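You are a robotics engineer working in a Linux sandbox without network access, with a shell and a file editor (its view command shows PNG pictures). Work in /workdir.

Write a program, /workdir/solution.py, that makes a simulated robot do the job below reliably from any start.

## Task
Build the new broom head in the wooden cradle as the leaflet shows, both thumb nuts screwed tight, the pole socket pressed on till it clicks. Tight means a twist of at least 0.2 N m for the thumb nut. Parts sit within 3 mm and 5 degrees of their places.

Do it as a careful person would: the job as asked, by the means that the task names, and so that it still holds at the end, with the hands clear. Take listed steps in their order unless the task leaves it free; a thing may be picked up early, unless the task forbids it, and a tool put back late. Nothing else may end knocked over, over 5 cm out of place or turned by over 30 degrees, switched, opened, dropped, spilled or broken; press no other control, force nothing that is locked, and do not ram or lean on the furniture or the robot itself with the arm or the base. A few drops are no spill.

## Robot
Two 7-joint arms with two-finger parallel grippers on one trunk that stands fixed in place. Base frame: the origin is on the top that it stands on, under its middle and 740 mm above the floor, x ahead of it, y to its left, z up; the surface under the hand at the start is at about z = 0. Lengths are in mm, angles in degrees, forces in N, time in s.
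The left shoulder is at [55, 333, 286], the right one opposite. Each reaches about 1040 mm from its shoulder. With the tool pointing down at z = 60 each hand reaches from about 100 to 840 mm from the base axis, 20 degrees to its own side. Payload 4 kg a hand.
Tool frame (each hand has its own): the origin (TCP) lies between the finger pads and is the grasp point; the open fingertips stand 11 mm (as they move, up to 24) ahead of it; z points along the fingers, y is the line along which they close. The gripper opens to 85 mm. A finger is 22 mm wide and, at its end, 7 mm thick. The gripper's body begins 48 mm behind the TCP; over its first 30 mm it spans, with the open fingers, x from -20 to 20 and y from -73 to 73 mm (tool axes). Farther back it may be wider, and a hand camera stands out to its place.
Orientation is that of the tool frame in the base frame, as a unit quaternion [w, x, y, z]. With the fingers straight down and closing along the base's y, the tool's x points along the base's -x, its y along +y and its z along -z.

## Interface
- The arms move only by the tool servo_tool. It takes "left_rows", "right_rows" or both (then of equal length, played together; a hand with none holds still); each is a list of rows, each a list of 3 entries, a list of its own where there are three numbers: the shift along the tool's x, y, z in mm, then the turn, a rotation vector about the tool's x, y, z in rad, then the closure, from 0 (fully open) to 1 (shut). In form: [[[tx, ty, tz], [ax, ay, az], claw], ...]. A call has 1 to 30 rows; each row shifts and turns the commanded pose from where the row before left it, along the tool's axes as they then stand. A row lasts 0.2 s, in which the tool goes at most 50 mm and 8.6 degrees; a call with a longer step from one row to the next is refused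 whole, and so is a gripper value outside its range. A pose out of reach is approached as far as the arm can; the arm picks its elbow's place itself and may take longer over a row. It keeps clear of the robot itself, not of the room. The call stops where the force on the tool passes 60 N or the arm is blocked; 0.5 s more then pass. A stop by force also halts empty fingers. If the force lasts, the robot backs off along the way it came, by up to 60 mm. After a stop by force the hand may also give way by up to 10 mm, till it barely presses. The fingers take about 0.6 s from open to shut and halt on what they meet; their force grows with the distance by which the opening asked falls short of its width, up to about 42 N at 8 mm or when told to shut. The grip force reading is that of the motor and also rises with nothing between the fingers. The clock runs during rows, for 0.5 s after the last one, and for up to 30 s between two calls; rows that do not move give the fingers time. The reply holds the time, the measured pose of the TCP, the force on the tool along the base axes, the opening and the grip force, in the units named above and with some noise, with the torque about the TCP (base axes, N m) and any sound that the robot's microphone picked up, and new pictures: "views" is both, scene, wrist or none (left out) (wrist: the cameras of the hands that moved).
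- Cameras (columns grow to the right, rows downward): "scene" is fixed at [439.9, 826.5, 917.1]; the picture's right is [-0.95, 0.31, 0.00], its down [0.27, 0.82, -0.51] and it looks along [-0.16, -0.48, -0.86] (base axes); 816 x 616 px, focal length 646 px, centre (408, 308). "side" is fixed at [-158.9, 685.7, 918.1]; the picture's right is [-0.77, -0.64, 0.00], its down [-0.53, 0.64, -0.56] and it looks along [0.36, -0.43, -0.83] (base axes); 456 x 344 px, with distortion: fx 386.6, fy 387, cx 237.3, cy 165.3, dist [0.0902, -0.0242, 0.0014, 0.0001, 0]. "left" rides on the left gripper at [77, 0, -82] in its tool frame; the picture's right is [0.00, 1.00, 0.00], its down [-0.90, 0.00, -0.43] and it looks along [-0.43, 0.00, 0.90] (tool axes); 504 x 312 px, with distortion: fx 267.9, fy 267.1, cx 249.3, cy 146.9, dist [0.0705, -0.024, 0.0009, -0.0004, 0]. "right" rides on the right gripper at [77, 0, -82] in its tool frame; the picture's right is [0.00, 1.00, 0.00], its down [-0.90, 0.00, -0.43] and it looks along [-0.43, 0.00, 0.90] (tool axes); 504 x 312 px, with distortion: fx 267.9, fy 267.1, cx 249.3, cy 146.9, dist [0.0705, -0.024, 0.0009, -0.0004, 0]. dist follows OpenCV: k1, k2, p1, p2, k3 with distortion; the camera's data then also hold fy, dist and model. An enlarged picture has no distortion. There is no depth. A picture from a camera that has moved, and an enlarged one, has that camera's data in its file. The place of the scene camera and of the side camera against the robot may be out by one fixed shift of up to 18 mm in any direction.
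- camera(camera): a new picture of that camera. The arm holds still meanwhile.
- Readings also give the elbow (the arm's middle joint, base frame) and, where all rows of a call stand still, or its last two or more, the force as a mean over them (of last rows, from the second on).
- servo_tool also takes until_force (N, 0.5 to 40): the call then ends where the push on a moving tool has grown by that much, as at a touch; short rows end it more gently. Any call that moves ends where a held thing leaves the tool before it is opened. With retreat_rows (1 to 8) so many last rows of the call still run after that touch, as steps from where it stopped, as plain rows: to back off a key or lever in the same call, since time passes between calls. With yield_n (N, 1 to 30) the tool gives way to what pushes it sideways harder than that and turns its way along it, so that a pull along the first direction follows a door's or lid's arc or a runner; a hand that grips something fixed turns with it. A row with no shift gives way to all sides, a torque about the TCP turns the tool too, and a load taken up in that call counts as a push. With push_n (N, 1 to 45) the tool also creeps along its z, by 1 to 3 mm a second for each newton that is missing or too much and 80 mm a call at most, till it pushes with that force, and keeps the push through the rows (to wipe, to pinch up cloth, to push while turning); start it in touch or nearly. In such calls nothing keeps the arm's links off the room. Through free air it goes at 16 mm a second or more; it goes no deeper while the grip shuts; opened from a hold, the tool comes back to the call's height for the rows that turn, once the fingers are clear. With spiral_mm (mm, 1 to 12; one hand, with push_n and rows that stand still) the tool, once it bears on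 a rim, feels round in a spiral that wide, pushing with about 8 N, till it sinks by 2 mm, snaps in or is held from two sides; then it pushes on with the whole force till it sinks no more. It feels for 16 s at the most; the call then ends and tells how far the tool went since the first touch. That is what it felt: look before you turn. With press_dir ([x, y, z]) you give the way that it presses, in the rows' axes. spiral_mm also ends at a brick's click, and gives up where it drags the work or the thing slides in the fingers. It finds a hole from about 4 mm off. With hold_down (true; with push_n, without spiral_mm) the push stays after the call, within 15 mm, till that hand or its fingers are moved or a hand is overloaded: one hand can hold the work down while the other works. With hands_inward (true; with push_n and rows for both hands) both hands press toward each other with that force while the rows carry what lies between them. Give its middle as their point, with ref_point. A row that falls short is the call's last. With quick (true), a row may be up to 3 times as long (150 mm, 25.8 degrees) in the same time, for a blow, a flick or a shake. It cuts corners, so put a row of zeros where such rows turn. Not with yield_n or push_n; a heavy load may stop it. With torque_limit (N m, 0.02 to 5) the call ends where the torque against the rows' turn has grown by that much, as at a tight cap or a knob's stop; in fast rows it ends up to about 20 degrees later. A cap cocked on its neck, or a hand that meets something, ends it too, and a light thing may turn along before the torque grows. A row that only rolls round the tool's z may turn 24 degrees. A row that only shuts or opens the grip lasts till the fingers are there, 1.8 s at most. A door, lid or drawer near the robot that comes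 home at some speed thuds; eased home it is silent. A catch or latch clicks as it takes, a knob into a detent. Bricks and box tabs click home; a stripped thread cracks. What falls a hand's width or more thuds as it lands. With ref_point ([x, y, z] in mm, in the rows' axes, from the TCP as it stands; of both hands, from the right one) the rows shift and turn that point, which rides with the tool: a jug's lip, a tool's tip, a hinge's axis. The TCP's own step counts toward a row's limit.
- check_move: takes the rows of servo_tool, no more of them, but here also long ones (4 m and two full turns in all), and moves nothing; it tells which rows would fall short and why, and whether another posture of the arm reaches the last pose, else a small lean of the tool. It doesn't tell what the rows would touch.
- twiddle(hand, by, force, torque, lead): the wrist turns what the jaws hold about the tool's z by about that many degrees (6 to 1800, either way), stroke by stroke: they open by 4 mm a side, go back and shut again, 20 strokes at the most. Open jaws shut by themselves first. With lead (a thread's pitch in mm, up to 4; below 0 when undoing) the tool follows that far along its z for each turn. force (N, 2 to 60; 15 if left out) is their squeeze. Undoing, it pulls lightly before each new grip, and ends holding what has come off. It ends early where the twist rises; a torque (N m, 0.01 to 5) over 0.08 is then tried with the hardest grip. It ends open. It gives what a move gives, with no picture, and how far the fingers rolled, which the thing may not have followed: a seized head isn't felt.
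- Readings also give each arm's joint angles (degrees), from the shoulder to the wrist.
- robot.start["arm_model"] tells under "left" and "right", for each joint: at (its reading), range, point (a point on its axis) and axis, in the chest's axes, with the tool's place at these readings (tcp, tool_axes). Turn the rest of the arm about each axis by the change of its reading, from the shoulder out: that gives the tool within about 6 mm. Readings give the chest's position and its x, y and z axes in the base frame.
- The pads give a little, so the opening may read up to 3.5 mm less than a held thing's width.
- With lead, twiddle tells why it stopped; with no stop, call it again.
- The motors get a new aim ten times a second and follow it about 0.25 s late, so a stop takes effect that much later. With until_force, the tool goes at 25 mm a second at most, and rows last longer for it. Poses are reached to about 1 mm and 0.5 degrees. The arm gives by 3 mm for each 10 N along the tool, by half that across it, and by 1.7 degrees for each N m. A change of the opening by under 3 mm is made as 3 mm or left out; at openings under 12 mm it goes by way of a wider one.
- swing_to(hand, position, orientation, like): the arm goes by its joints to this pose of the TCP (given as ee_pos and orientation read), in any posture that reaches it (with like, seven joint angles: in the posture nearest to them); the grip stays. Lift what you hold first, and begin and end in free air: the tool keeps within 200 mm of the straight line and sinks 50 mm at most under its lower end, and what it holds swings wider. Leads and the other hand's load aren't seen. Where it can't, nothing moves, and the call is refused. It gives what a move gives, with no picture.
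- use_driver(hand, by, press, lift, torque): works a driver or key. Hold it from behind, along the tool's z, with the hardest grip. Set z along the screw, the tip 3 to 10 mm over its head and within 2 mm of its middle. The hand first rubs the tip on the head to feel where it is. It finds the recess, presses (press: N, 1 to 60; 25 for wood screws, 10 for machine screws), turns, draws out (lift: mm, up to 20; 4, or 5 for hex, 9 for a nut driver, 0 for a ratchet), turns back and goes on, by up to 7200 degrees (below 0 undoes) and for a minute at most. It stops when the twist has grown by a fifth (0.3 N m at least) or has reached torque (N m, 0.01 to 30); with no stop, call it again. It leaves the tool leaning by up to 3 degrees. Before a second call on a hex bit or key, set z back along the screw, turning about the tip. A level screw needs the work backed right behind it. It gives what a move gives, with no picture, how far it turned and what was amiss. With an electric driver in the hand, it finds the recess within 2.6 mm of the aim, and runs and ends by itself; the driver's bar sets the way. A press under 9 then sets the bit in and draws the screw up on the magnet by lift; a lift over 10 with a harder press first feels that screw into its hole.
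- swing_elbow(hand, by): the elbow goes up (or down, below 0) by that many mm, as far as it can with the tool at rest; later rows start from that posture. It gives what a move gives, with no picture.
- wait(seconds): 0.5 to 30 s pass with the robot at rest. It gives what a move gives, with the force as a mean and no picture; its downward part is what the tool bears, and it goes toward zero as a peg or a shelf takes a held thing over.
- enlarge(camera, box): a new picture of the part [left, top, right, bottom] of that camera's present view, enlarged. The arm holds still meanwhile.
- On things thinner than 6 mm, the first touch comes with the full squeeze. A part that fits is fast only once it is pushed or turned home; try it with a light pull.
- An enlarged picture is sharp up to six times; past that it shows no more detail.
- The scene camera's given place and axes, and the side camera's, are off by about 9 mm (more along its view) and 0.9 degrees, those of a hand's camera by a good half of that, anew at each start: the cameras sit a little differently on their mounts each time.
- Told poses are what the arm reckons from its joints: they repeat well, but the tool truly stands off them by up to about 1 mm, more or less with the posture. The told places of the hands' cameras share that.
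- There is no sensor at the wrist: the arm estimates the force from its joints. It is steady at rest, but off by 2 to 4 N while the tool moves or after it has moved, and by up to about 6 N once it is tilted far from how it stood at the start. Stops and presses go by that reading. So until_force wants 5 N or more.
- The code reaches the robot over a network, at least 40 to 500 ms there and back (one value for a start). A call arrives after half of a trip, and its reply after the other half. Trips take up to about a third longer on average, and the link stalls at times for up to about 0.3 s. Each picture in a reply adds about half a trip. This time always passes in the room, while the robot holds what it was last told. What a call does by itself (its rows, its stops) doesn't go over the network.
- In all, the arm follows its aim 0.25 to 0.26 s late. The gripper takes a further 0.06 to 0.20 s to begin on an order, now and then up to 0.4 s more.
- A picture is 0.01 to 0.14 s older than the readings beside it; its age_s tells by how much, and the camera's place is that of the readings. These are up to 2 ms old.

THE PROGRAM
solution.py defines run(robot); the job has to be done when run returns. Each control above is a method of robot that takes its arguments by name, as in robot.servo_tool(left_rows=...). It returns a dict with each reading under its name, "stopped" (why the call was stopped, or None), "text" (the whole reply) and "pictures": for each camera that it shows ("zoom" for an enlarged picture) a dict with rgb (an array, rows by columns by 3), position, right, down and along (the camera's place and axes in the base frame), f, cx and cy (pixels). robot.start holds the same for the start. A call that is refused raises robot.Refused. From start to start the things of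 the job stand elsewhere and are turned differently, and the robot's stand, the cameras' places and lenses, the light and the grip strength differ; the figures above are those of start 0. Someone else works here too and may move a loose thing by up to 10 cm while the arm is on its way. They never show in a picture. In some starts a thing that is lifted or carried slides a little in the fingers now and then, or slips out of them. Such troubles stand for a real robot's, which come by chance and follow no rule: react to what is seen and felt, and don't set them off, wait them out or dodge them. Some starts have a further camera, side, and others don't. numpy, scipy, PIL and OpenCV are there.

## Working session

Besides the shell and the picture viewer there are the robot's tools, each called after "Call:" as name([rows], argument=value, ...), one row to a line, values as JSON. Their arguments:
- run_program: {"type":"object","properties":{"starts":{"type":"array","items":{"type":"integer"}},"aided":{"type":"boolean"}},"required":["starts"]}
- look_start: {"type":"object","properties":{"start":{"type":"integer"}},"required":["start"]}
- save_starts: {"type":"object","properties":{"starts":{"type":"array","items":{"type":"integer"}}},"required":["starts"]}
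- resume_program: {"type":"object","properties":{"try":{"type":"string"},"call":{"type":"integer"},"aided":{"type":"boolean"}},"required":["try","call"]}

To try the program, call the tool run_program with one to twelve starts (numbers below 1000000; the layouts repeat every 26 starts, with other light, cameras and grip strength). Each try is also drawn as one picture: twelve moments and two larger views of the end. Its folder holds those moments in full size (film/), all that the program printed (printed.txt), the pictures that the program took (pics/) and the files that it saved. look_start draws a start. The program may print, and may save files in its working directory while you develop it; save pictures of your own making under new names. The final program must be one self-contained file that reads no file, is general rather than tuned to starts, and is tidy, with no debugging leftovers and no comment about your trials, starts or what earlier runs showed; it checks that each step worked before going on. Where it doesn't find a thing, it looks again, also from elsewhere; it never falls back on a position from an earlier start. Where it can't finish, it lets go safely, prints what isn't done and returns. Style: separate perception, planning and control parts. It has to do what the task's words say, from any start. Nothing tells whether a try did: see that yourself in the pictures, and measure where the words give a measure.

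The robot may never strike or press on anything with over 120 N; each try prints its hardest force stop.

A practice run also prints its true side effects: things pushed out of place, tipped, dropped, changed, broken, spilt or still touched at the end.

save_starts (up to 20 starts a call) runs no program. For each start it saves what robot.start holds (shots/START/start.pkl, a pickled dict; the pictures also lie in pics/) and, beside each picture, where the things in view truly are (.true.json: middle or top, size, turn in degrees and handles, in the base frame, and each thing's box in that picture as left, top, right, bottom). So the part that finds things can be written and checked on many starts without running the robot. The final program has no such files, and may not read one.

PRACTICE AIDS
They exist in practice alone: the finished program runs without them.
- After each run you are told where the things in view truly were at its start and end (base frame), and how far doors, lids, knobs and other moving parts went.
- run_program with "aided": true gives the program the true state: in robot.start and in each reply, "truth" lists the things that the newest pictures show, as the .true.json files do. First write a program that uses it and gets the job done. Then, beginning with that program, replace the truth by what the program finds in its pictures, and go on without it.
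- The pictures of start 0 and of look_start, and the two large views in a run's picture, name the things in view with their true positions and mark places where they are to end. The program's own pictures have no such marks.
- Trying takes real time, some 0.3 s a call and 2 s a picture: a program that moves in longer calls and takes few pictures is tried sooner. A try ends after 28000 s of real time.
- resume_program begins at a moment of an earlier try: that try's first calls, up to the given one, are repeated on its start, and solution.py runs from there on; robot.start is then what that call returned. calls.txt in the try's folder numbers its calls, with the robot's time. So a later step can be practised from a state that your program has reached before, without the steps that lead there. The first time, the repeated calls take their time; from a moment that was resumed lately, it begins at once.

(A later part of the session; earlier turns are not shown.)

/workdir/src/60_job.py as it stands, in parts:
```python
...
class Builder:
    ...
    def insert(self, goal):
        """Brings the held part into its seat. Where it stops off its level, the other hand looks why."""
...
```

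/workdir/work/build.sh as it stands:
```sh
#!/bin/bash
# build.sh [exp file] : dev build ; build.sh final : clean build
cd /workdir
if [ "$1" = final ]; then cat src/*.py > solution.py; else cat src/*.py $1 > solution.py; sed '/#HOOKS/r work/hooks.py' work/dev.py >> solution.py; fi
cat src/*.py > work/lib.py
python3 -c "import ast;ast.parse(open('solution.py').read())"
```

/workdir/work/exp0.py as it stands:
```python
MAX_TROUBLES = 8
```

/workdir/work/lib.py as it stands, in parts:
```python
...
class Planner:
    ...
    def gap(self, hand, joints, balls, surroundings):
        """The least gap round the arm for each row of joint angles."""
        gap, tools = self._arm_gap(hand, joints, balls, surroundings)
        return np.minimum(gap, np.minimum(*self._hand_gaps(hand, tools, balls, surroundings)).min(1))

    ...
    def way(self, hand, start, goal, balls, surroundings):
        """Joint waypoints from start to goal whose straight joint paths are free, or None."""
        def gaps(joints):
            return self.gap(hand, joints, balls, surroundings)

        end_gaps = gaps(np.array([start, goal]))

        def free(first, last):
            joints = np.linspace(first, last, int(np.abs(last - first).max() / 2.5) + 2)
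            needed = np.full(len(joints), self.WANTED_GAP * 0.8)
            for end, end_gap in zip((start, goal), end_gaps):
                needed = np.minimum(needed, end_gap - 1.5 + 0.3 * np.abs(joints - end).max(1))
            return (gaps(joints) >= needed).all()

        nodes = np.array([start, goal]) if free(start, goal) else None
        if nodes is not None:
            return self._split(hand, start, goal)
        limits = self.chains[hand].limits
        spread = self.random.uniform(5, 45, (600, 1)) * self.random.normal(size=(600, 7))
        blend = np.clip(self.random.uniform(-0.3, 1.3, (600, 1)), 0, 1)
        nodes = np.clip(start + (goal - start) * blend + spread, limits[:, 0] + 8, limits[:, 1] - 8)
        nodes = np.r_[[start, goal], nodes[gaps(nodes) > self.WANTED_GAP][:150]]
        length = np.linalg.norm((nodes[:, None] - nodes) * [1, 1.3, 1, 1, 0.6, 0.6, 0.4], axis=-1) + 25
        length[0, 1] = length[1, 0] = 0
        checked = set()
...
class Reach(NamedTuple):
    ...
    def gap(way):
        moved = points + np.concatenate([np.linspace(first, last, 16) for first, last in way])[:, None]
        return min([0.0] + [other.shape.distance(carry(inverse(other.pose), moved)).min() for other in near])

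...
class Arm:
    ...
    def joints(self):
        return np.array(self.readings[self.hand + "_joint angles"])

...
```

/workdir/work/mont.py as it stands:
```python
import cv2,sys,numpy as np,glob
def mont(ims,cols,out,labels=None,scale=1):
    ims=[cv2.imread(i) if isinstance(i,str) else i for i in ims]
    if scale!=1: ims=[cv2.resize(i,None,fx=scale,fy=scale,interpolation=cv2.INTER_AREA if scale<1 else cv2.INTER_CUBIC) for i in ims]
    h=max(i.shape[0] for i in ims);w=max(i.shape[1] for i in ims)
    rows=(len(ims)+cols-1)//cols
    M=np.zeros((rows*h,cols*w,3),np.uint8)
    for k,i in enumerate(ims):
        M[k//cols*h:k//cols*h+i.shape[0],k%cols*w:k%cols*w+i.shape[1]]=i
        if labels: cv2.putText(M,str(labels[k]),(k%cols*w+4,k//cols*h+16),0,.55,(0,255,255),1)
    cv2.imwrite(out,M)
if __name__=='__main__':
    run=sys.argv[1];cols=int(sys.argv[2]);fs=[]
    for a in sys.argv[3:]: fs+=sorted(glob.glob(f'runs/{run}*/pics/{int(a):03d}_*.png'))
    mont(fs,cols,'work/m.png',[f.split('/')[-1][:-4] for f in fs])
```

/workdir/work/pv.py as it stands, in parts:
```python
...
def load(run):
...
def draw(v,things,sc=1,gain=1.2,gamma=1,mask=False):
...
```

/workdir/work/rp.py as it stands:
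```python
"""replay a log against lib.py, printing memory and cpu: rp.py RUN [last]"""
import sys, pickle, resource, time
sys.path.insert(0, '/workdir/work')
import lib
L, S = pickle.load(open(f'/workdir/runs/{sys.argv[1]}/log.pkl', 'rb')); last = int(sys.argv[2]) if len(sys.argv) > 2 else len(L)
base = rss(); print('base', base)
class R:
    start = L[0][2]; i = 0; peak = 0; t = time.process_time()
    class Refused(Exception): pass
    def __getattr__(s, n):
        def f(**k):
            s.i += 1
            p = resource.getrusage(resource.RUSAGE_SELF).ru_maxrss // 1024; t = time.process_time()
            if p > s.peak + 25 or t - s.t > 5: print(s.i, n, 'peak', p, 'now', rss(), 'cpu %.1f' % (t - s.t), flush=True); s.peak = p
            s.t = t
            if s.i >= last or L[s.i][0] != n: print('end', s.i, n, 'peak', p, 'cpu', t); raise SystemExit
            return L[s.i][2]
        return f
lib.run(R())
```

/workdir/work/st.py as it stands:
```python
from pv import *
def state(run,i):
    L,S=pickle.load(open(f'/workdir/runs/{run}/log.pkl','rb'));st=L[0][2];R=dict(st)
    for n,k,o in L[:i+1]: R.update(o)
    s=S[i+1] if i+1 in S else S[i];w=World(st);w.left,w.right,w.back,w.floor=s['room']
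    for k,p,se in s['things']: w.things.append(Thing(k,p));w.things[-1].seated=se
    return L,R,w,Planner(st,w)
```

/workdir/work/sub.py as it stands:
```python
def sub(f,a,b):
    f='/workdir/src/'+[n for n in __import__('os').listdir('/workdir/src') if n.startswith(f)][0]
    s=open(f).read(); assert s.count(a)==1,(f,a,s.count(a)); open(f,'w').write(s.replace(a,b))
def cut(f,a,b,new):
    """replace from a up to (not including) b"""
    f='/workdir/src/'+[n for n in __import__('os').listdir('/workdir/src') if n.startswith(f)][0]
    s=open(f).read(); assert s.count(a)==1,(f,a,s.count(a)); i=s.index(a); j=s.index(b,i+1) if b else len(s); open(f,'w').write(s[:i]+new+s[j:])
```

```bash
cd /workdir && cat src/35_grasps.py
```

```text
# ---- Grasps

LOOK_BACK = 125.0
DOWN = turn("x", 180)
# How far a part has to be above its seat to be free of it.
SEAT_DEPTH = {"frame": 8, "strip": 67, "block": 67, "cover": 37, "nut": 6, "socket": 6}
# The rolls at which a fallen round part may be set down in between, so as to turn it over.
TURNING_ROLLS = {"nut": [90], "socket": [0]}
MEETING_POINTS = [(400, 0, 340), (400, 130, 340), (400, -130, 340), (350, 0, 450)]


class Grasp(NamedTuple):
    """The tool's pose on a part, the part's width there, and whether the part can be seated from it."""
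    cost: float
    pose: np.ndarray
    width: float
    seating: bool

    @property
    def balls(self):
        return hand_balls(opening_for(self.width))


class Reach(NamedTuple):
    """How a hand gets to a part: its grasp, and the posture in which it first stands back from it."""
    cost: float
    hand: str
    grasp: Grasp
    joints: np.ndarray


def opening_for(width):
    return min(width + 16, 85.0)


def closing_directions(thing, grip):
    """The lines along which the fingers may close on a thing as it lies."""
    axis = thing.pose[:3, 2]
    if thing.kind not in ROUND:
        lines = [thing.pose[:3, :3] @ grip.closing]
    elif abs(axis[2]) > 0.7:
        lines = [thing.pose[:3, :3] @ turn("z", heading)[:3, 0] for heading in range(0, 180, 30)]
    else:
        lines = [Rotation.from_rotvec(axis * roll, degrees=True).apply(unit(np.cross(axis, UPWARD)))
                 for roll in (0, -12, 12, -24, 24)]
    return [side * line for line in lines for side in SIDES if abs(line[2]) < 0.8]


def slant(direction):
    """The angle of a direction from straight down."""
    return np.degrees(np.arccos(np.clip(-direction[2], -1, 1)))


def tip_corners(width):
    """The outer corners of the fingertips, opened for this width, about the middle between them."""
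    return np.array([(x, side * (opening_for(width) / 2 + 7), 0) for x in (-11, 11) for side in SIDES])


def deepest(thing, grip, tips, supports):
    """How far the fingertips can go on from a pose without meeting the table, the thing or what it lies on."""
    depths = np.arange(12, -4, -0.5)
    corners = carry(tips, tip_corners(grip.width) + depths[:, None, None] * UPWARD)
    free = corners[..., 2] > (1.8 if thing.fallen else 2.5)
    free &= carry(inverse(thing.pose), corners)[..., 2] > grip.floor
    for support in supports:
        free &= support.shape.distance(carry(inverse(support.pose), corners)) > 2.5
    half = grip.width / 2 + 1.5
    pads = np.array(list(itertools.product((-11, 0, 11), (-half, half), range(-40, 1, 2))))
    for depth in depths[free.all(1)]:
        if thing.shape.distance(carry(inverse(thing.pose) @ tips @ shift(z=depth), pads)).min() > 0:
            return depth
    return None


def grasps(thing, grips, supports=(), most_slant=65):
    """The ways to hold a thing as it lies by these grips."""
    found = []
    for grip in grips:
        for across, tilt, offset in itertools.product(closing_directions(thing, grip), range(-180, 180, 15),
                                                      grip.offsets):
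            ahead = unit(np.cross(across, -UPWARD))
            tips = (pose_of(np.c_[ahead, across, np.cross(ahead, across)], carry(thing.pose, grip.point))
                    @ turn("y", tilt) @ shift(offset))
            depth = deepest(thing, grip, tips, supports) if slant(tips[:3, 2]) < most_slant else None
            if depth is None:
                continue
            pose = inverse(thing.pose) @ tips @ shift(z=depth - fingertip(grip.width))
            if (thing.shape.distance(carry(pose, WRIST_BALLS[:, :3])) > WRIST_BALLS[:, 3]).all():
                cost = grip.cost + (slant(tips[:3, 2]) / 22) ** 2 + (across[2] / 0.25) ** 2
                cost += (max(3 - depth, 0) / 3) ** 2 + (offset / 8) ** 2
                found.append(Grasp(cost, pose, grip.width, np.isfinite(grip.floor)))
    return found


def hands_apart(first, second):
    """The gap between two hands on one part."""
    return gap_between(*(carry_balls(grasp.pose[None], grasp.balls)[0] for grasp in (first, second))).min()


@functools.cache
def grasps_aloft(kind):
    """The ways to hold a part that hangs in the air: those that can seat it, and further ones."""
    aloft = Thing(kind, shift(z=500))
    further = [grasp._replace(cost=8.0, seating=False) for grasp in grasps(aloft, RESCUE_GRIPS[kind], most_slant=181)]
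    return grasps(aloft, GRIPS[kind], most_slant=35), further


def neighbours(thing, world, reach):
    points = carry(thing.pose, thing.shape.points[::3])
    return [other for other in world.besides(thing) if other.kind not in ("leaflet", "carton")
            and other.shape.distance(carry(inverse(other.pose), points)).min() < reach]


def lift_way(thing, world):
    """The shifts that raise a thing over what stands round it, drawing it out first where that hangs over it."""
    near, points = neighbours(thing, world, 45), carry(thing.pose, thing.shape.points[::3])
    level = max([0.0] + [other.corners[:, 2].max() for other in near]) + 25
    rise = max(level - thing.corners[:, 2].min(), 40) * UPWARD

    def gap(way):
        moved = points + np.concatenate([np.linspace(first, last, 16) for first, last in way])[:, None]
        return min([0.0] + [other.shape.distance(carry(inverse(other.pose), moved)).min() for other in near])

    if thing.fallen:
        allowed = gap([(0 * rise, 0 * rise)]) - 1.5
        for distance, heading in [(0, 0), *itertools.product(range(15, 91, 15), range(0, 360, 45))]:
            out = distance * turn("z", heading)[:3, 0] + 2 * UPWARD
            if gap([(2 * UPWARD, out), (out, out + rise)]) > allowed:
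                return [2 * UPWARD, out, out + rise][0 if distance else 2:]
    return [rise]


def seat_variants(kind, seat):
    """The poses in which a part fills a seat."""
    return [seat @ turn("z", heading) for heading in range(0, 360, 30 if kind in ROUND else 180)]


def hover(kind, tool):
    """The tool's pose high over a seat, from where the part is lined up."""
    return raised(tool, SEAT_DEPTH[kind] + (30 if kind == "cover" else 50))


def landing_slant(tool, width, slack=0.0):
    """The slant of a hand that sets a part down; infinite where it is too flat or its fingers meet the table."""
    tips = carry(tool @ shift(z=fingertip(width)), tip_corners(width))
    return slant(tool[:3, 2]) if slant(tool[:3, 2]) < 70 and tips[:, 2].min() > 0.5 - slack else np.inf


def landing_postures(planner, hand, kind, tool, width, surroundings, slack=0.0):
    """Costs and joint angles, at the hover pose, of the postures that can put a part down at this tool pose.

    The slack, in mm, eases the gaps for a part that sits in the fingers a little otherwise than was planned.
    """
    lean = landing_slant(tool, width, slack)
    if np.isinf(lean):
        return np.zeros(0), np.zeros((0, 7))
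    poses = [hover(kind, tool), tool, tool @ shift(z=-LOOK_BACK)]
    costs, joints = planner.postures(hand, poses, hand_balls(opening_for(width)), surroundings, 2 - slack)
    return costs + (lean / 22) ** 2, joints


def free_spots(thing, world):
    """Yields places on the table with room for a thing and a hand, the best first."""
    spots = np.array(list(itertools.product(range(280, 481, 40), range(-480, 481, 40), [20])), float)
    room = np.min([other.shape.distance(carry(inverse(other.pose), spots)) - 0.4 * other.shape.high[2]
                   for other in world.besides(thing)], 0)
    room = np.minimum.reduce([room, world.back - spots[:, 0] - 100, world.left - spots[:, 1] - 100,
                              spots[:, 1] - world.right - 100])
    room -= np.linalg.norm(thing.shape.high - thing.shape.low) / 2
    for _ in range(4):
        x, y, _ = spots[(np.minimum(room, 120) - 0.1 * np.linalg.norm(spots - thing.middle, axis=1)).argmax()]
        yield x, y
        room[np.linalg.norm(spots[:, :2] - (x, y), axis=1) < 120] = -np.inf


def stagings(thing, world):
    """Yields poses on the table in which a thing may be set down in between."""
    rolls = [ROLLS[thing.kind][0]] if thing.kind not in IN_HOLDER else []
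    rolls += TURNING_ROLLS.get(thing.kind, []) if thing.fallen else []
    for (x, y), heading, roll in itertools.product(free_spots(thing, world), (-90, -135, -45, 180, 0, 135, 45), rolls):
        yield rest_pose(thing.kind, x, y, heading, roll)


def meeting_poses(grasp_of):
    """Poses of a part in which the two hands on it reach in from their own sides."""
    left, right = (carry(grasp_of[hand].pose, [(0, 0, 0), (0, 0, -300)]) for hand in HANDS)
    spin = Rotation.align_vectors([ACROSS], [left[1] - right[1]])[0].as_matrix()
    centred = pose_of(spin, -spin @ (left[0] + right[0]) / 2)
    return [shift(*point) @ turn("y", roll) @ centred for point in MEETING_POINTS for roll in range(0, 360, 30)]


class Plan(NamedTuple):
    """How a part is picked up, and where it is taken next: to its seat, the other hand or a staging place."""
    reach: Reach
    route: str
    goals: list


class Handling:
    """Plans how the hands take one part to its seat."""

    def __init__(self, planner, thing, seat, riders=()):
        self.planner, self.thing, self.seats = planner, thing, seat_variants(thing.kind, seat)
        self.surroundings = {hand: planner.surroundings(hand, [thing, *riders]) for hand in HANDS}
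        self.landing_costs = {}

    def landing_cost(self, hand, grasp, goals):
        keys = []
        for goal in goals:
            tool = goal @ grasp.pose
            keys.append((hand, *np.round(tool * [5, 5, 5, 0.2]).flat))
            if keys[-1] not in self.landing_costs:
                costs, _ = landing_postures(self.planner, hand, self.thing.kind, tool, grasp.width,
                                            self.surroundings[hand])
                self.landing_costs[keys[-1]] = costs.min(initial=np.inf)
        return min(self.landing_costs[key] for key in keys)

    def reach(self, hand, grasp, pose, surroundings, lift=()):
        """The easiest way for a hand to get to the part in this pose and to lift it."""
        tool = pose @ grasp.pose
        poses = [tool @ shift(z=-LOOK_BACK), tool, *(shift(*step) @ tool for step in lift)]
        costs, joints = self.planner.postures(hand, poses, grasp.balls, surroundings)
        return Reach(grasp.cost + costs.min(), hand, grasp, joints[costs.argmin()]) if len(costs) else UNREACHABLE

    def pick(self, thing, least_onward, onward, hand_costs):
        """The easiest pick of the part as it lies, given a lower bound and the cost of going on from a grasp."""
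        world, best = self.planner.world, UNREACHABLE
        rescue, supports = (RESCUE_GRIPS[thing.kind], neighbours(thing, world, 5)) if thing.fallen else ([], [])
        options = [(grasp.cost + least_onward(grasp), grasp)
                   for grasp in grasps(thing, GRIPS[thing.kind] + rescue, supports)]
        lift = lift_way(thing, world)
        for (least, grasp), hand in itertools.product(sorted(options, key=lambda option: option[0])[:240], HANDS):
            if least >= best.cost:
                break
            reach = self.reach(hand, grasp, thing.pose, self.surroundings[hand], lift)
            if reach.cost + least - grasp.cost < best.cost:
                best = easiest([best, reach._replace(cost=reach.cost + hand_costs[hand] + onward(hand, grasp))])
        return best

    def pick_for(self, thing, goals, hand_costs):
        """The easiest pick from which one hand can set the part down in one of the goal poses."""
        def least_onward(grasp):
            if goals is self.seats and not grasp.seating:
                return np.inf
            return (min(landing_slant(goal @ grasp.pose, grasp.width) for goal in goals) / 22) ** 2

        return self.pick(thing, least_onward, lambda hand, grasp: self.landing_cost(hand, grasp, goals), hand_costs)

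    def second_grasps(self, taker, first):
        """Grasps for the taker, clear of the first: those that seat the part, or else that leave room for one."""
        def clear_of(grasp, options):
            gaps = [(hands_apart(grasp, option), option) for option in options]
            return [option._replace(cost=option.cost + 6 * max(1 - gap / 30, 0) ** 2)
                    for gap, option in gaps if gap > 12]

        def seating_after(grasp, hand):
            costed = [option._replace(cost=option.cost + self.landing_cost(hand, option, self.seats))
                      for option in clear_of(grasp, seating)]
            return sorted((option for option in costed if np.isfinite(option.cost)), key=lambda option: option.cost)

        seating, further = grasps_aloft(self.thing.kind)
        relays = (relay._replace(cost=relay.cost + last.cost) for relay in clear_of(first, further)
                  for last in seating_after(relay, other_hand(taker))[:1])
        return (seating_after(first, taker) or sorted(relays, key=lambda option: option.cost))[:4]

    def takeover(self, taker, options, pose, giver_joints, giver_width):
        """The easiest way for a hand to get to the part as the other one holds it."""
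        surroundings = self.planner.surroundings(taker, [self.thing], giver_joints, giver_width)
        return easiest(self.reach(taker, grasp, pose, surroundings) for grasp in options)

    def meetings(self, giver, first):
        """Ways to hand the part over, the easiest first: the cost, and the giver's tool pose and posture."""
        taker, found = other_hand(giver), [(np.inf, None, None)]
        for second in self.second_grasps(taker, first):
            if second.cost > found[0][0] - 2 or not (second.seating or np.isfinite(self.meetings(taker, second)[0][0])):
                continue
            for pose in meeting_poses({giver: first, taker: second}):
                tool = pose @ first.pose
                costs, joints = self.planner.postures(giver, [tool, tool @ shift(z=-LOOK_BACK)], first.balls,
                                                      self.surroundings[giver], least_gap=10)
                if costs.min(initial=np.inf) + second.cost < found[0][0]:
                    posture = joints[costs.argmin()]
                    cost = costs.min() + self.takeover(taker, [second], pose, posture, first.width).cost
                    found = sorted([*found, (cost, tool, posture)], key=lambda way: way[0])
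        return found

    def by_way_of_table(self, hand_costs, limit):
        """A plan to set the part down where it can be picked for its seat at a cost under the limit, or None."""
        for pose in stagings(self.thing, self.planner.world):
            goals, staged = seat_variants(self.thing.kind, pose), Thing(self.thing.kind, pose)
            there, staged.fallen = self.pick_for(self.thing, goals, hand_costs), self.thing.fallen
            if there.hand and self.pick_for(staged, self.seats, dict.fromkeys(HANDS, 0)).cost < limit:
                return Plan(there, "table", goals)
        return None

    def by_way_of_other_hand(self, hand_costs, limit):
        """A plan to hand the part over at a cost under the limit, or None."""
        def least_onward(grasp):
            return min((second.cost + 3 for hand in HANDS for second in self.second_grasps(hand, grasp)),
                       default=np.inf)

        reach = self.pick(self.thing, least_onward, lambda hand, grasp: self.meetings(hand, grasp)[0][0], hand_costs)
        return Plan(reach, "other hand", self.seats) if reach.cost < limit else None

    def plan(self, hand_costs):
        """The plan for the part as it lies: straight to its seat unless a way round is much easier."""
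        thing = self.thing
        direct = Plan(self.pick_for(thing, self.seats, hand_costs), "seat", self.seats)
        limit = direct.reach.cost - 6
        if limit < (20 if thing.fallen else 10) or not self.pick(thing, lambda _: 0, lambda *_: 0, hand_costs).hand:
            return direct
        return (self.by_way_of_table(hand_costs, min(limit, 20 if thing.fallen else 13))
                or thing.fallen and self.by_way_of_other_hand(hand_costs, limit) or direct)


UNREACHABLE = Reach(np.inf, None, None, None)


def easiest(reaches):
    return min(reaches, key=lambda reach: reach.cost, default=UNREACHABLE)


def plan_upright(planner, thing, height, width, hand_costs):
    """The hand, tool pose and posture for working on a seated thing from straight above, with room to turn."""
    options = []
    tools = [shift(*thing.pose[:3, 3]) @ shift(z=height) @ turn("z", heading) @ DOWN for heading in range(0, 360, 30)]
    for hand in HANDS:
        surroundings = planner.surroundings(hand, [thing])
        crowding = max(0.0, planner.WANTED_GAP - planner.hand_gap(hand, tools, hand_balls(width), surroundings))
        for tool in tools:
            costs, joints = planner.postures(hand, [tool @ shift(z=-LOOK_BACK), tool], hand_balls(width), surroundings)
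            if len(costs):
                costs = costs + hand_costs[hand] + crowding / 3 + (joints[:, 6] / 90) ** 2
                options.append((costs.min(), hand, tool, joints[costs.argmin()]))
    if not options:
        raise NoWay(f"no hand can get over the {thing.kind}")
    return min(options, key=lambda option: option[0])[1:]
```

```bash
cd /workdir && python3 - <<'E'
import sys; sys.path.insert(0,'work')
from sub import *
sub('30', """        def gaps(joints):
            return self.gap(hand, joints, balls, surroundings)
""", """        def gaps(joints):
            return np.concatenate([self.gap(hand, joints[first:first + 40], balls, surroundings)
                                   for first in range(0, len(joints), 40)])
""")
sub('30', """        nodes = np.array([start, goal]) if free(start, goal) else None
        if nodes is not None:
            return""", """        if free(start, goal):
            return""")
E
work/build.sh work/exp0.py; python3 work/rp.py 029_start261;  python3 work/rp.py 028_start112; python3 work/rp.py 027_start120
```

```text
base 175
1 swing_to peak 186 now 186 cpu 0.1
10 swing_to peak 225 now 225 cpu 0.1
17 swing_to peak 285 now 284 cpu 8.4
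43 swing_to peak 352 now 352 cpu 18.3
318 swing_to peak 527 now 310 cpu 3.2
329 swing_to peak 527 now 310 cpu 9.3
The broom head is built.
base 186
1 swing_to peak 197 now 197 cpu 0.5
9 swing_to peak 235 now 235 cpu 0.1
16 swing_to peak 294 now 294 cpu 8.1
46 swing_to peak 363 now 363 cpu 20.7
end 286 swing_to peak 364 cpu 52.869011419
base 165
1 swing_to peak 177 now 177 cpu 0.0
9 swing_to peak 215 now 215 cpu 0.1
16 swing_to peak 272 now 271 cpu 7.6
45 swing_to peak 345 now 345 cpu 20.0
79 swing_to peak 469 now 346 cpu 30.8
133 swing_to peak 469 now 347 cpu 35.7
end 324 camera peak 469 cpu 124.448351134
```

```bash
cd /workdir && cat work/fp.py; cat work/ff.py; sed -n '/\[29[4-9]\]/,/\[420\]/p' runs/028_start112/notes.txt | cut -c1-250
```

```text
"""planner on random fallen poses"""
from lw import *
rng=np.random.default_rng(int(sys.argv[1]));kinds=sys.argv[2].split(',')
for s in range(int(sys.argv[3]),20,int(sys.argv[4])):
    st,w=full_world(s);pl=Planner(st,w);out=[]
    for kind in SEATS:
        for n,seat in enumerate(seats(w,kind)):
            t=(w.loose(kind)or[None])[0]
            if t is None: continue
            if kind in kinds and n==s%len(SEATS[kind][1]):
                home=t.middle
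                for roll in ROLLS[kind]:
                    if roll==0 and kind in IN_HOLDER: continue
                    for _ in range(100):
                        p=home+(seat[:3,3]-home)*rng.uniform()+rng.normal(size=3)*60
                        t.pose=rest_pose(kind,p[0],p[1],rng.uniform(0,360),roll)
                        pts=carry(t.pose,t.shape.points)
                        if min(o.shape.distance(carry(inverse(o.pose),pts)).min() for o in w.besides(t))>0 and gap_between(np.c_[pts,pts[:,0]*0],np.r_[MAST_BALLS,pl.chains['left'].column,pl.chains['right'].column]).min()>0: break
                    t.fallen=True;t0=time.time();o=f'{kind[:2]}{roll:.0f}@{t.middle[0]:.0f},{t.middle[1]:.0f}'
                    for step in range(4):
                        H=Handling(pl,t,seat);p=H.plan(dict(left=0,right=0));b=p.reach
                        if not b.hand:
                            G=grasps(t,GRIPS[kind]+RESCUE_GRIPS[kind],neighbours(t,w,5));n=sum(any(H.reach(h,g,t.pose,H.surroundings[h]).hand for h in HANDS) for g in G)
                            near=min((x.shape.distance(carry(inverse(x.pose),pts)).min(),x.kind) for x in w.besides(t))
                            o+=f' NONE g{len(G)} ok{n} near {near[1]} {near[0]:.0f}';break
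                        o+=f' {b.hand[0]}{b.cost:.0f}w{b.grasp.width:.0f}/{slant((t.pose@b.grasp.pose)[:3,2]):.0f}'
                        if p.route=='seat': break
                        if p.route=='table': t.pose=p.goals[0];o+='>';continue
                        h,g=b.hand,b.grasp
                        for _ in range(3):
                            c,tool,j=H.meetings(h,g)[0]
                            if tool is None: o+=' NOMEET';break
                            r=H.takeover(other_hand(h),H.second_grasps(other_hand(h),g),tool@inverse(g.pose),j,g.width)
                            o+=f' H{c:.0f}w{r.grasp.width:.0f}g{hands_apart(g,r.grasp):.0f}';h,g=r.hand,r.grasp
                            if g.seating: break
                        break
                    out.append(o+f' ({time.time()-t0:.0f}s);')
            t.pose=seat;t.seated=True;t.fallen=False
    print(s,*out,flush=True)
"""offline regression of make_sure and of the first guess over all logged finds"""
from st import *
import re
for run in sys.argv[1:]:
    L,views,_=load(run); last=0
    for l in open(f'/workdir/runs/{run}/notes.txt'):
        m=re.match(r'\[(\d+)\] make_sure \[(.*?)\] -> (\S+)',l)
        if not m: continue
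        i=int(m[1]); mid=np.array([float(x) for x in m[2].split()])
        nxt=open(f'/workdir/runs/{run}/notes.txt').read().split(l)[1]; kind=re.search(r'find_fallen (\w+)',nxt)[1]
        vs=[v for v in views if max(last,i-16)<v.i<=i and hasattr(v,'things') and 285<np.linalg.norm(v.eye-mid)<315]; last=i
        zs=[v for j,v in enumerate(vs) if v.zoom or j+1==len(vs) or not vs[j+1].zoom]
        if not zs: continue
        known=zs[-1].things; w=World(L[0][2]); w.left,w.right,w.back=900,-900,700
        g=Thing(kind,shift(*mid-SHAPES[kind].middle)); reach=np.linalg.norm(g.shape.high-g.shape.low)/2+35
        t0=time.time(); t=pin_down([g,*find_anyhow(kind,zs,w.bounds(mid,reach),known)],zs,known)
        T=[x for v in views if abs(v.i-i)<16 for x in v.truth if KIND.get(x['name'])==kind]
        x=min(T,key=lambda x:np.linalg.norm(t.middle-x['centre'])) if T else dict(centre=np.nan,tilt=None)
        print(run,i,kind,len(zs),'was',m[3],'now %.2f'%t.score,'col %.2f'%colour_share(t,zs,known),(x['centre']-t.middle).round(0),x['tilt'],'%.0f'%np.degrees(np.arccos(np.clip(t.pose[2,2],-1,1))),'%.0fs'%(time.time()-t0))
[294] pick right cost 1.2 tilt 15 w 26.8 t 615
[296]    619s/857 swing r [453.5, 96.0, 204.0] w 0.0 j7 -87.7 F[-2.3, 4.0, -2.1] M[-0.28, -0.36, -0.03]  stopped (right hand): the held thing left the tool; the commanded pose is now the measured one heard: thud
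[296] bring TROUBLE the part slipped out of the fingers
[299] let_go 1
[306] examine cover r True sup 0.71 mid [300.7 211.9 109.3] moved [ 1.7 -1.2  0.6 -0.1  0.   0.6] TRUE-EST [-0.7  0.1 -0.3]
[321] make_sure [295.3 308.3 124.3] -> None
[327] make_sure [365.4 157.2  11.4] -> 0.57 [363.5 154.5   7.6] TRUE-EST [-0.5 -0.5  6.4] tilt 90/180
[327] find_fallen nut True
[327] recover 
[327] plan table left 21.2 w26.8 10s
[330] inspect nut l True sup 0.57 mid [356.9 149.8   7.6] moved [-0.4  8.  -0.   0.   0.   0. ] TRUE-EST [6.1 4.2 6.4] tilt 90/180
[333] inspect nut l True sup 0.53 mid [356.5 149.6   7.6] moved [-0.1  0.5 -0.  -0.  -0.   0. ] TRUE-EST [6.5 4.4 6.4] tilt 90/180
[339] pick left cost 21.2 tilt 30 w 25.6 t 707
[340]    REFUSED swing_to {'position': array([ 344.6, -184.6,   85.5]), 'like': array([ 45.2,  60.4, -40. , 125.9, -35. , -76.3,  32.3])} it found no way there; nothing moved
[342]    719s/1009 swing l [358.5, -186.0, 74.3] w 0.0 j7 27.9 F[0.2, 0.1, 0.0] M[0.08, 0.05, -0.28]  stopped (left hand): the held thing left the tool; the commanded pose is now the measured one
[342] bring TROUBLE the part slipped out of the fingers
[345] let_go 1
[352] examine cover l True sup 0.70 mid [300.6 212.  108.7] moved [ 1.8 -1.2 -0.  -0.5 -0.1  0.5] TRUE-EST [-0.6 -0.   0.3]
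[365] make_sure [291.   43.9  14.1] -> 0.86 [290.4  43.5  13.2] TRUE-EST [-0.4 -0.5 -0.2] tilt 90/90
[365] find_fallen nut True
[365] recover 
[365] plan table left 6.5 w26.8 2s
[368] inspect nut l True sup 0.76 mid [290.2  43.7  13.2] moved [ 0.2  0.  -0.1  0.   0.5 -0. ] TRUE-EST [-0.2 -0.7 -0.2] tilt 90/90
[371] inspect nut l True sup 0.73 mid [290.1  43.6  13.2] moved [-0.1 -0.  -0.2 -0.   0.5 -0. ] TRUE-EST [-0.1 -0.6 -0.2] tilt 90/90
[377] pick left cost 6.5 tilt 32 w 26.8 t 786
[382] touch_down err [-0.3  0.2 -0.4] F [2.7, -0.2, 2.9]
[404] make_sure [ 359.9 -200.2   13.4] -> 0.86 [ 359.4 -200.5   13.8] TRUE-EST [-0.4  0.5  0.2] tilt 90/90
[404] find_fallen nut True
[404] bring ----- seated False h inf real 1180
[404] plan seat left 10.8 w26.8 0s
[410] inspect nut l True sup 0.73 mid [ 359.4 -200.4   13.8] moved [-0.2  0.  -0.   0.   0.5  0. ] TRUE-EST [-0.4  0.4  0.2] tilt 90/90
[413] inspect nut l True sup 0.74 mid [ 359.3 -200.5   13.8] moved [ 0.2 -0.   0.1 -0.  -0.5 -0. ] TRUE-EST [-0.3  0.5  0.2] tilt 90/90
[419] pick left cost 10.8 tilt 45 w 26.0 t 886
[422] line_up frame l None sup 0.76 mid [300.9 211.   98.5] moved [ 1.6 -1.2 -0.  -0.  -0.   0.5] TRUE-EST [0.1 0.  0.5]
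[425] touch_down err [0.2 0.1 0.3] F [3.3, 0.2, 2.8]
[434] examine nut l True sup 0.78 mid [300.1 312.4 126.1] moved [ 0.5 -0.7  0.2 -0.2  0.1 -0. ] TRUE-EST [-0.1 -0.4 -0.1] tilt 0/0
[434] bring ----- seated True h 0.8 real 1274
[442] tell_ends socket r True sup 0.83 mid [ 222.9 -134.4   14.7] moved [  0.5   2.6  61.1   0.  175.7  -7.7] TRUE-EST [0.1 0.4 0.3]
[442] plan table left 0.0 w30 0s
[448] inspect socket l True sup 0.70 mid [ 222.8 -134.7   14.7] moved [ 0.2  0.   0.3  0.  -0.3  0. ] TRUE-EST [0.2 0.7 0.3]
[451] inspect socket l True sup 0.70 mid [ 222.7 -134.3   14.7] moved [-0.2 -0.  -0.3  0.  -0.4  0. ] TRUE-EST [0.3 0.3 0.3]
[457] pick left cost 0.0 tilt 0 w 29.6 t 953
[461] touch_down err [-0.  -0.1 -0.1] F [0.0, 1.8, 0.8]
[464] bring ----- seated False h inf real 1335
[464] plan 
[468] inspect socket l True sup 0.61 mid [ 280.3 -118.4   14.8] moved [-1.9 -0.  -0.4 -0.   0.5 -0. ] TRUE-EST [-0.3  0.4  0.2]
[471] inspect socket l True sup 0.60 mid [ 280.2 -118.4   14.8] moved [ 0.   0.   0.2  0.  -0.   0. ] TRUE-EST [-0.2  0.4  0.2]
[477] pick left cost 10.4 tilt 45 w 29.6 t 992
[477]    REFUSED swing_to {'position': array([ 412.4, -223.8,  118. ]), 'like': array([ 47.5,  40.9, -10. , 101.3, -70.2,   1.4,   5.2])} it found no way there; nothing moved
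[482] line_up cover l None sup 0.77 mid [301.5 211.2 108.7] moved [ 1.  -1.9 -0.   0.  -0.   0.3] TRUE-EST [-0.5 -0.2  0.3]
[485] touch_down err [-0.2 -0.  -4. ] F [3.1, 0.9, 3.4]
[494] examine socket l True sup 0.83 mid [301.1 210.5 150.9] moved [ 0.2 -0.2 -0.1  0.6  0.5 -0. ] TRUE-EST [-0.1  0.5  0.1]
[494] bring ----- seated True h 4.3 real 1425
[499] touch_down err [ 0.1  0.4 -0.4] F [0.4, -0.6, 0.8]
[500]    1038s/1448 servo l [301.6, 210.9, 198.6] w 0.0 j7 3.4 F[-1.8, 2.3, 24.4] M[0.06, 0.16, -0.18] {'push_n': 25}  heard: snap
[510] examine socket l True sup 0.79 mid [301.1 210.9 145.2] moved [-0.2 -0.1 -5.7 -0.6 -0.2  0. ] TRUE-EST [-0.1  0.1 -0.2]
[510] fasten ----- None h 0.3
[516] examine cover l True sup 0.79 mid [300.9 210.9 108.6] moved [-0.3  0.7 -0.1  0.3 -0.1  0.3] TRUE-EST [0.1 0.1 0.4]
[516] let_go 1
```

```bash
cd /workdir && cat work/st.py work/pv.py work/ms.py; ls runs/028_start112/pics | awk -F_ '$1>=308 && $1<=334' | grep png | tr '\n' ' '; python3 work/ms.py 3 0.9 'runs/028_start112/pics/32[2-7]_*.png'
```

```text
from pv import *
def state(run,i):
    L,S=pickle.load(open(f'/workdir/runs/{run}/log.pkl','rb'));st=L[0][2];R=dict(st)
    for n,k,o in L[:i+1]: R.update(o)
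    s=S[i+1] if i+1 in S else S[i];w=World(st);w.left,w.right,w.back,w.floor=s['room']
    for k,p,se in s['things']: w.things.append(Thing(k,p));w.things[-1].seated=se
    return L,R,w,Planner(st,w)
import sys,pickle,glob,time,json
sys.path.insert(0,'/workdir/work')
from lib import *
import lib
from mont import mont
np.set_printoptions(precision=2,suppress=True,linewidth=170)
KIND={'slotted frame':'frame','bristle block':'block','squeegee strip':'strip','head cover':'cover','thumb nut':'nut','pole socket':'socket','bristle holder':'block holder','strip holder':'strip holder','leaflet':'leaflet','refill carton':'carton'}
def load(run):
    L=pickle.load(open(glob.glob(f'/workdir/runs/{run}/log.pkl')[0],'rb'));L,S=L if isinstance(L,tuple) else (L,{});st=L[0][2]
    world=World(st);pl=Planner(st,world);cams={h:Camera() for h in HANDS};R=dict(st);views=[];truth={}
    for i,(n,k,o) in enumerate(L):
        R.update(o)
        for t in o.get('truth',[]): truth.setdefault((t['name'],tuple(t['centre'])),t)
        for c,p in o.get('pictures',{}).items():
            h=k['camera'] if c=='zoom' else c
            if h not in HANDS: continue
            tool=pose_of(Rotation.from_quat(np.roll(R[h+'_orientation'],-1)).as_matrix(),R[h+'_ee_pos'])
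            if c!='zoom': cams[h].learn_cast(p['rgb'])
            oh=other_hand(h)
            v=View(p,cams[h],tool,R[h+'_gripper_width'],np.r_[MAST_BALLS,pl.body(h,R[h+'_joint angles'])[:15],pl.body(oh,R[oh+'_joint angles'])]*[1,1,1,.9]);v.i=i;v.hand=h;v.rgb=p['rgb'];v.zoom=c=='zoom';v.w=R[h+'_gripper_width'];v.truth=o.get('truth',[]);views.append(v)
            if S.get(i):
                v.things=[]
                for kk,pp,se in S[i]['things']: v.things.append(Thing(kk,pp));v.things[-1].seated=se
                cams[h].correction=S[max(S)]['cams'][h][0]
    return L,views,[t for t in truth.values() if t['name'] in KIND]
def draw(v,things,sc=1,gain=1.2,gamma=1,mask=False):
    im=255*(v.rgb[...,::-1]/255.*gain).clip(0,1)**gamma
    if mask: im[...,2]=np.where(v.mask()>.5,im[...,2],im[...,2]*.5+90)
    im=cv2.resize(im.astype(np.uint8),None,fx=sc,fy=sc,interpolation=cv2.INTER_CUBIC)
    for t in things:
        e=Edges(v,t,[o for o in things if o is not t],0)
        if not len(e.points): continue
        off,w=e.nearest(np.zeros(len(e.points)),1.)
        for a,b in zip(e.pixels,w): 
            x,y=int(a[0]*sc),int(a[1]*sc);im[y:y+1+(sc>1),x:x+1+(sc>1)]=(0,255,255) if b>.4 else(0,0,255)
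    return im
def yaw(T,kind=''): 
    a=T[:3,2] if kind=='socket' else T[:3,0]
    return np.degrees(np.arctan2(a[1],a[0]))
import sys,glob
sys.path.insert(0,'/workdir/work')
from mont import mont
import cv2
# ms.py cols scale glob...
fs=[]
for g in sys.argv[3:]: fs+=sorted(glob.glob('/workdir/runs/'+g))
ims=[cv2.imread(f) for f in fs]; ims=[cv2.resize(i,(504,312)) if i.shape[0]!=312 else i for i in ims]
mont(ims,int(sys.argv[1]),'/workdir/work/m.png',[f.split('/')[-3][9:]+':'+f.split('/')[-1][:-4] for f in fs],float(sys.argv[2]))
311_right.png 319_right.png 320_zoom.png 324_right.png 325_zoom.png 327_right.png 328_zoom.png 330_right.png 331_zoom.png Traceback (most recent call last):
  File "/workdir/work/ms.py", line 9, in <module>
    mont(ims,int(sys.argv[1]),'/workdir/work/m.png',[f.split('/')[-3][9:]+':'+f.split('/')[-1][:-4] for f in fs],float(sys.argv[2]))
    ~~~~^^^^^^^^^^^^^^^^^^^^^^^^^^^^^^^^^^^^^^^^^^^^^^^^^^^^^^^^^^^^^^^^^^^^^^^^^^^^^^^^^^^^^^^^^^^^^^^^^^^^^^^^^^^^^^^^^^^^^^^^^^^^
  File "/workdir/work/mont.py", line 5, in mont
    h=max(i.shape[0] for i in ims);w=max(i.shape[1] for i in ims)
ValueError: max() iterable argument is empty
```

```bash
cd /workdir && cat > work/v1.py <<'E'
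from st import *
run, a, b = sys.argv[1], int(sys.argv[2]), int(sys.argv[3])
L,views,_=load(run)
vs=[v for v in views if a<=v.i<=b]
mont([cv2.resize(draw(v,[]),(504,312)) for v in vs],3,'/workdir/work/m.png',[str(v.i) for v in vs],0.9)
E
python3 work/v1.py 028_start112 307 333
```

```text
(no output)
```

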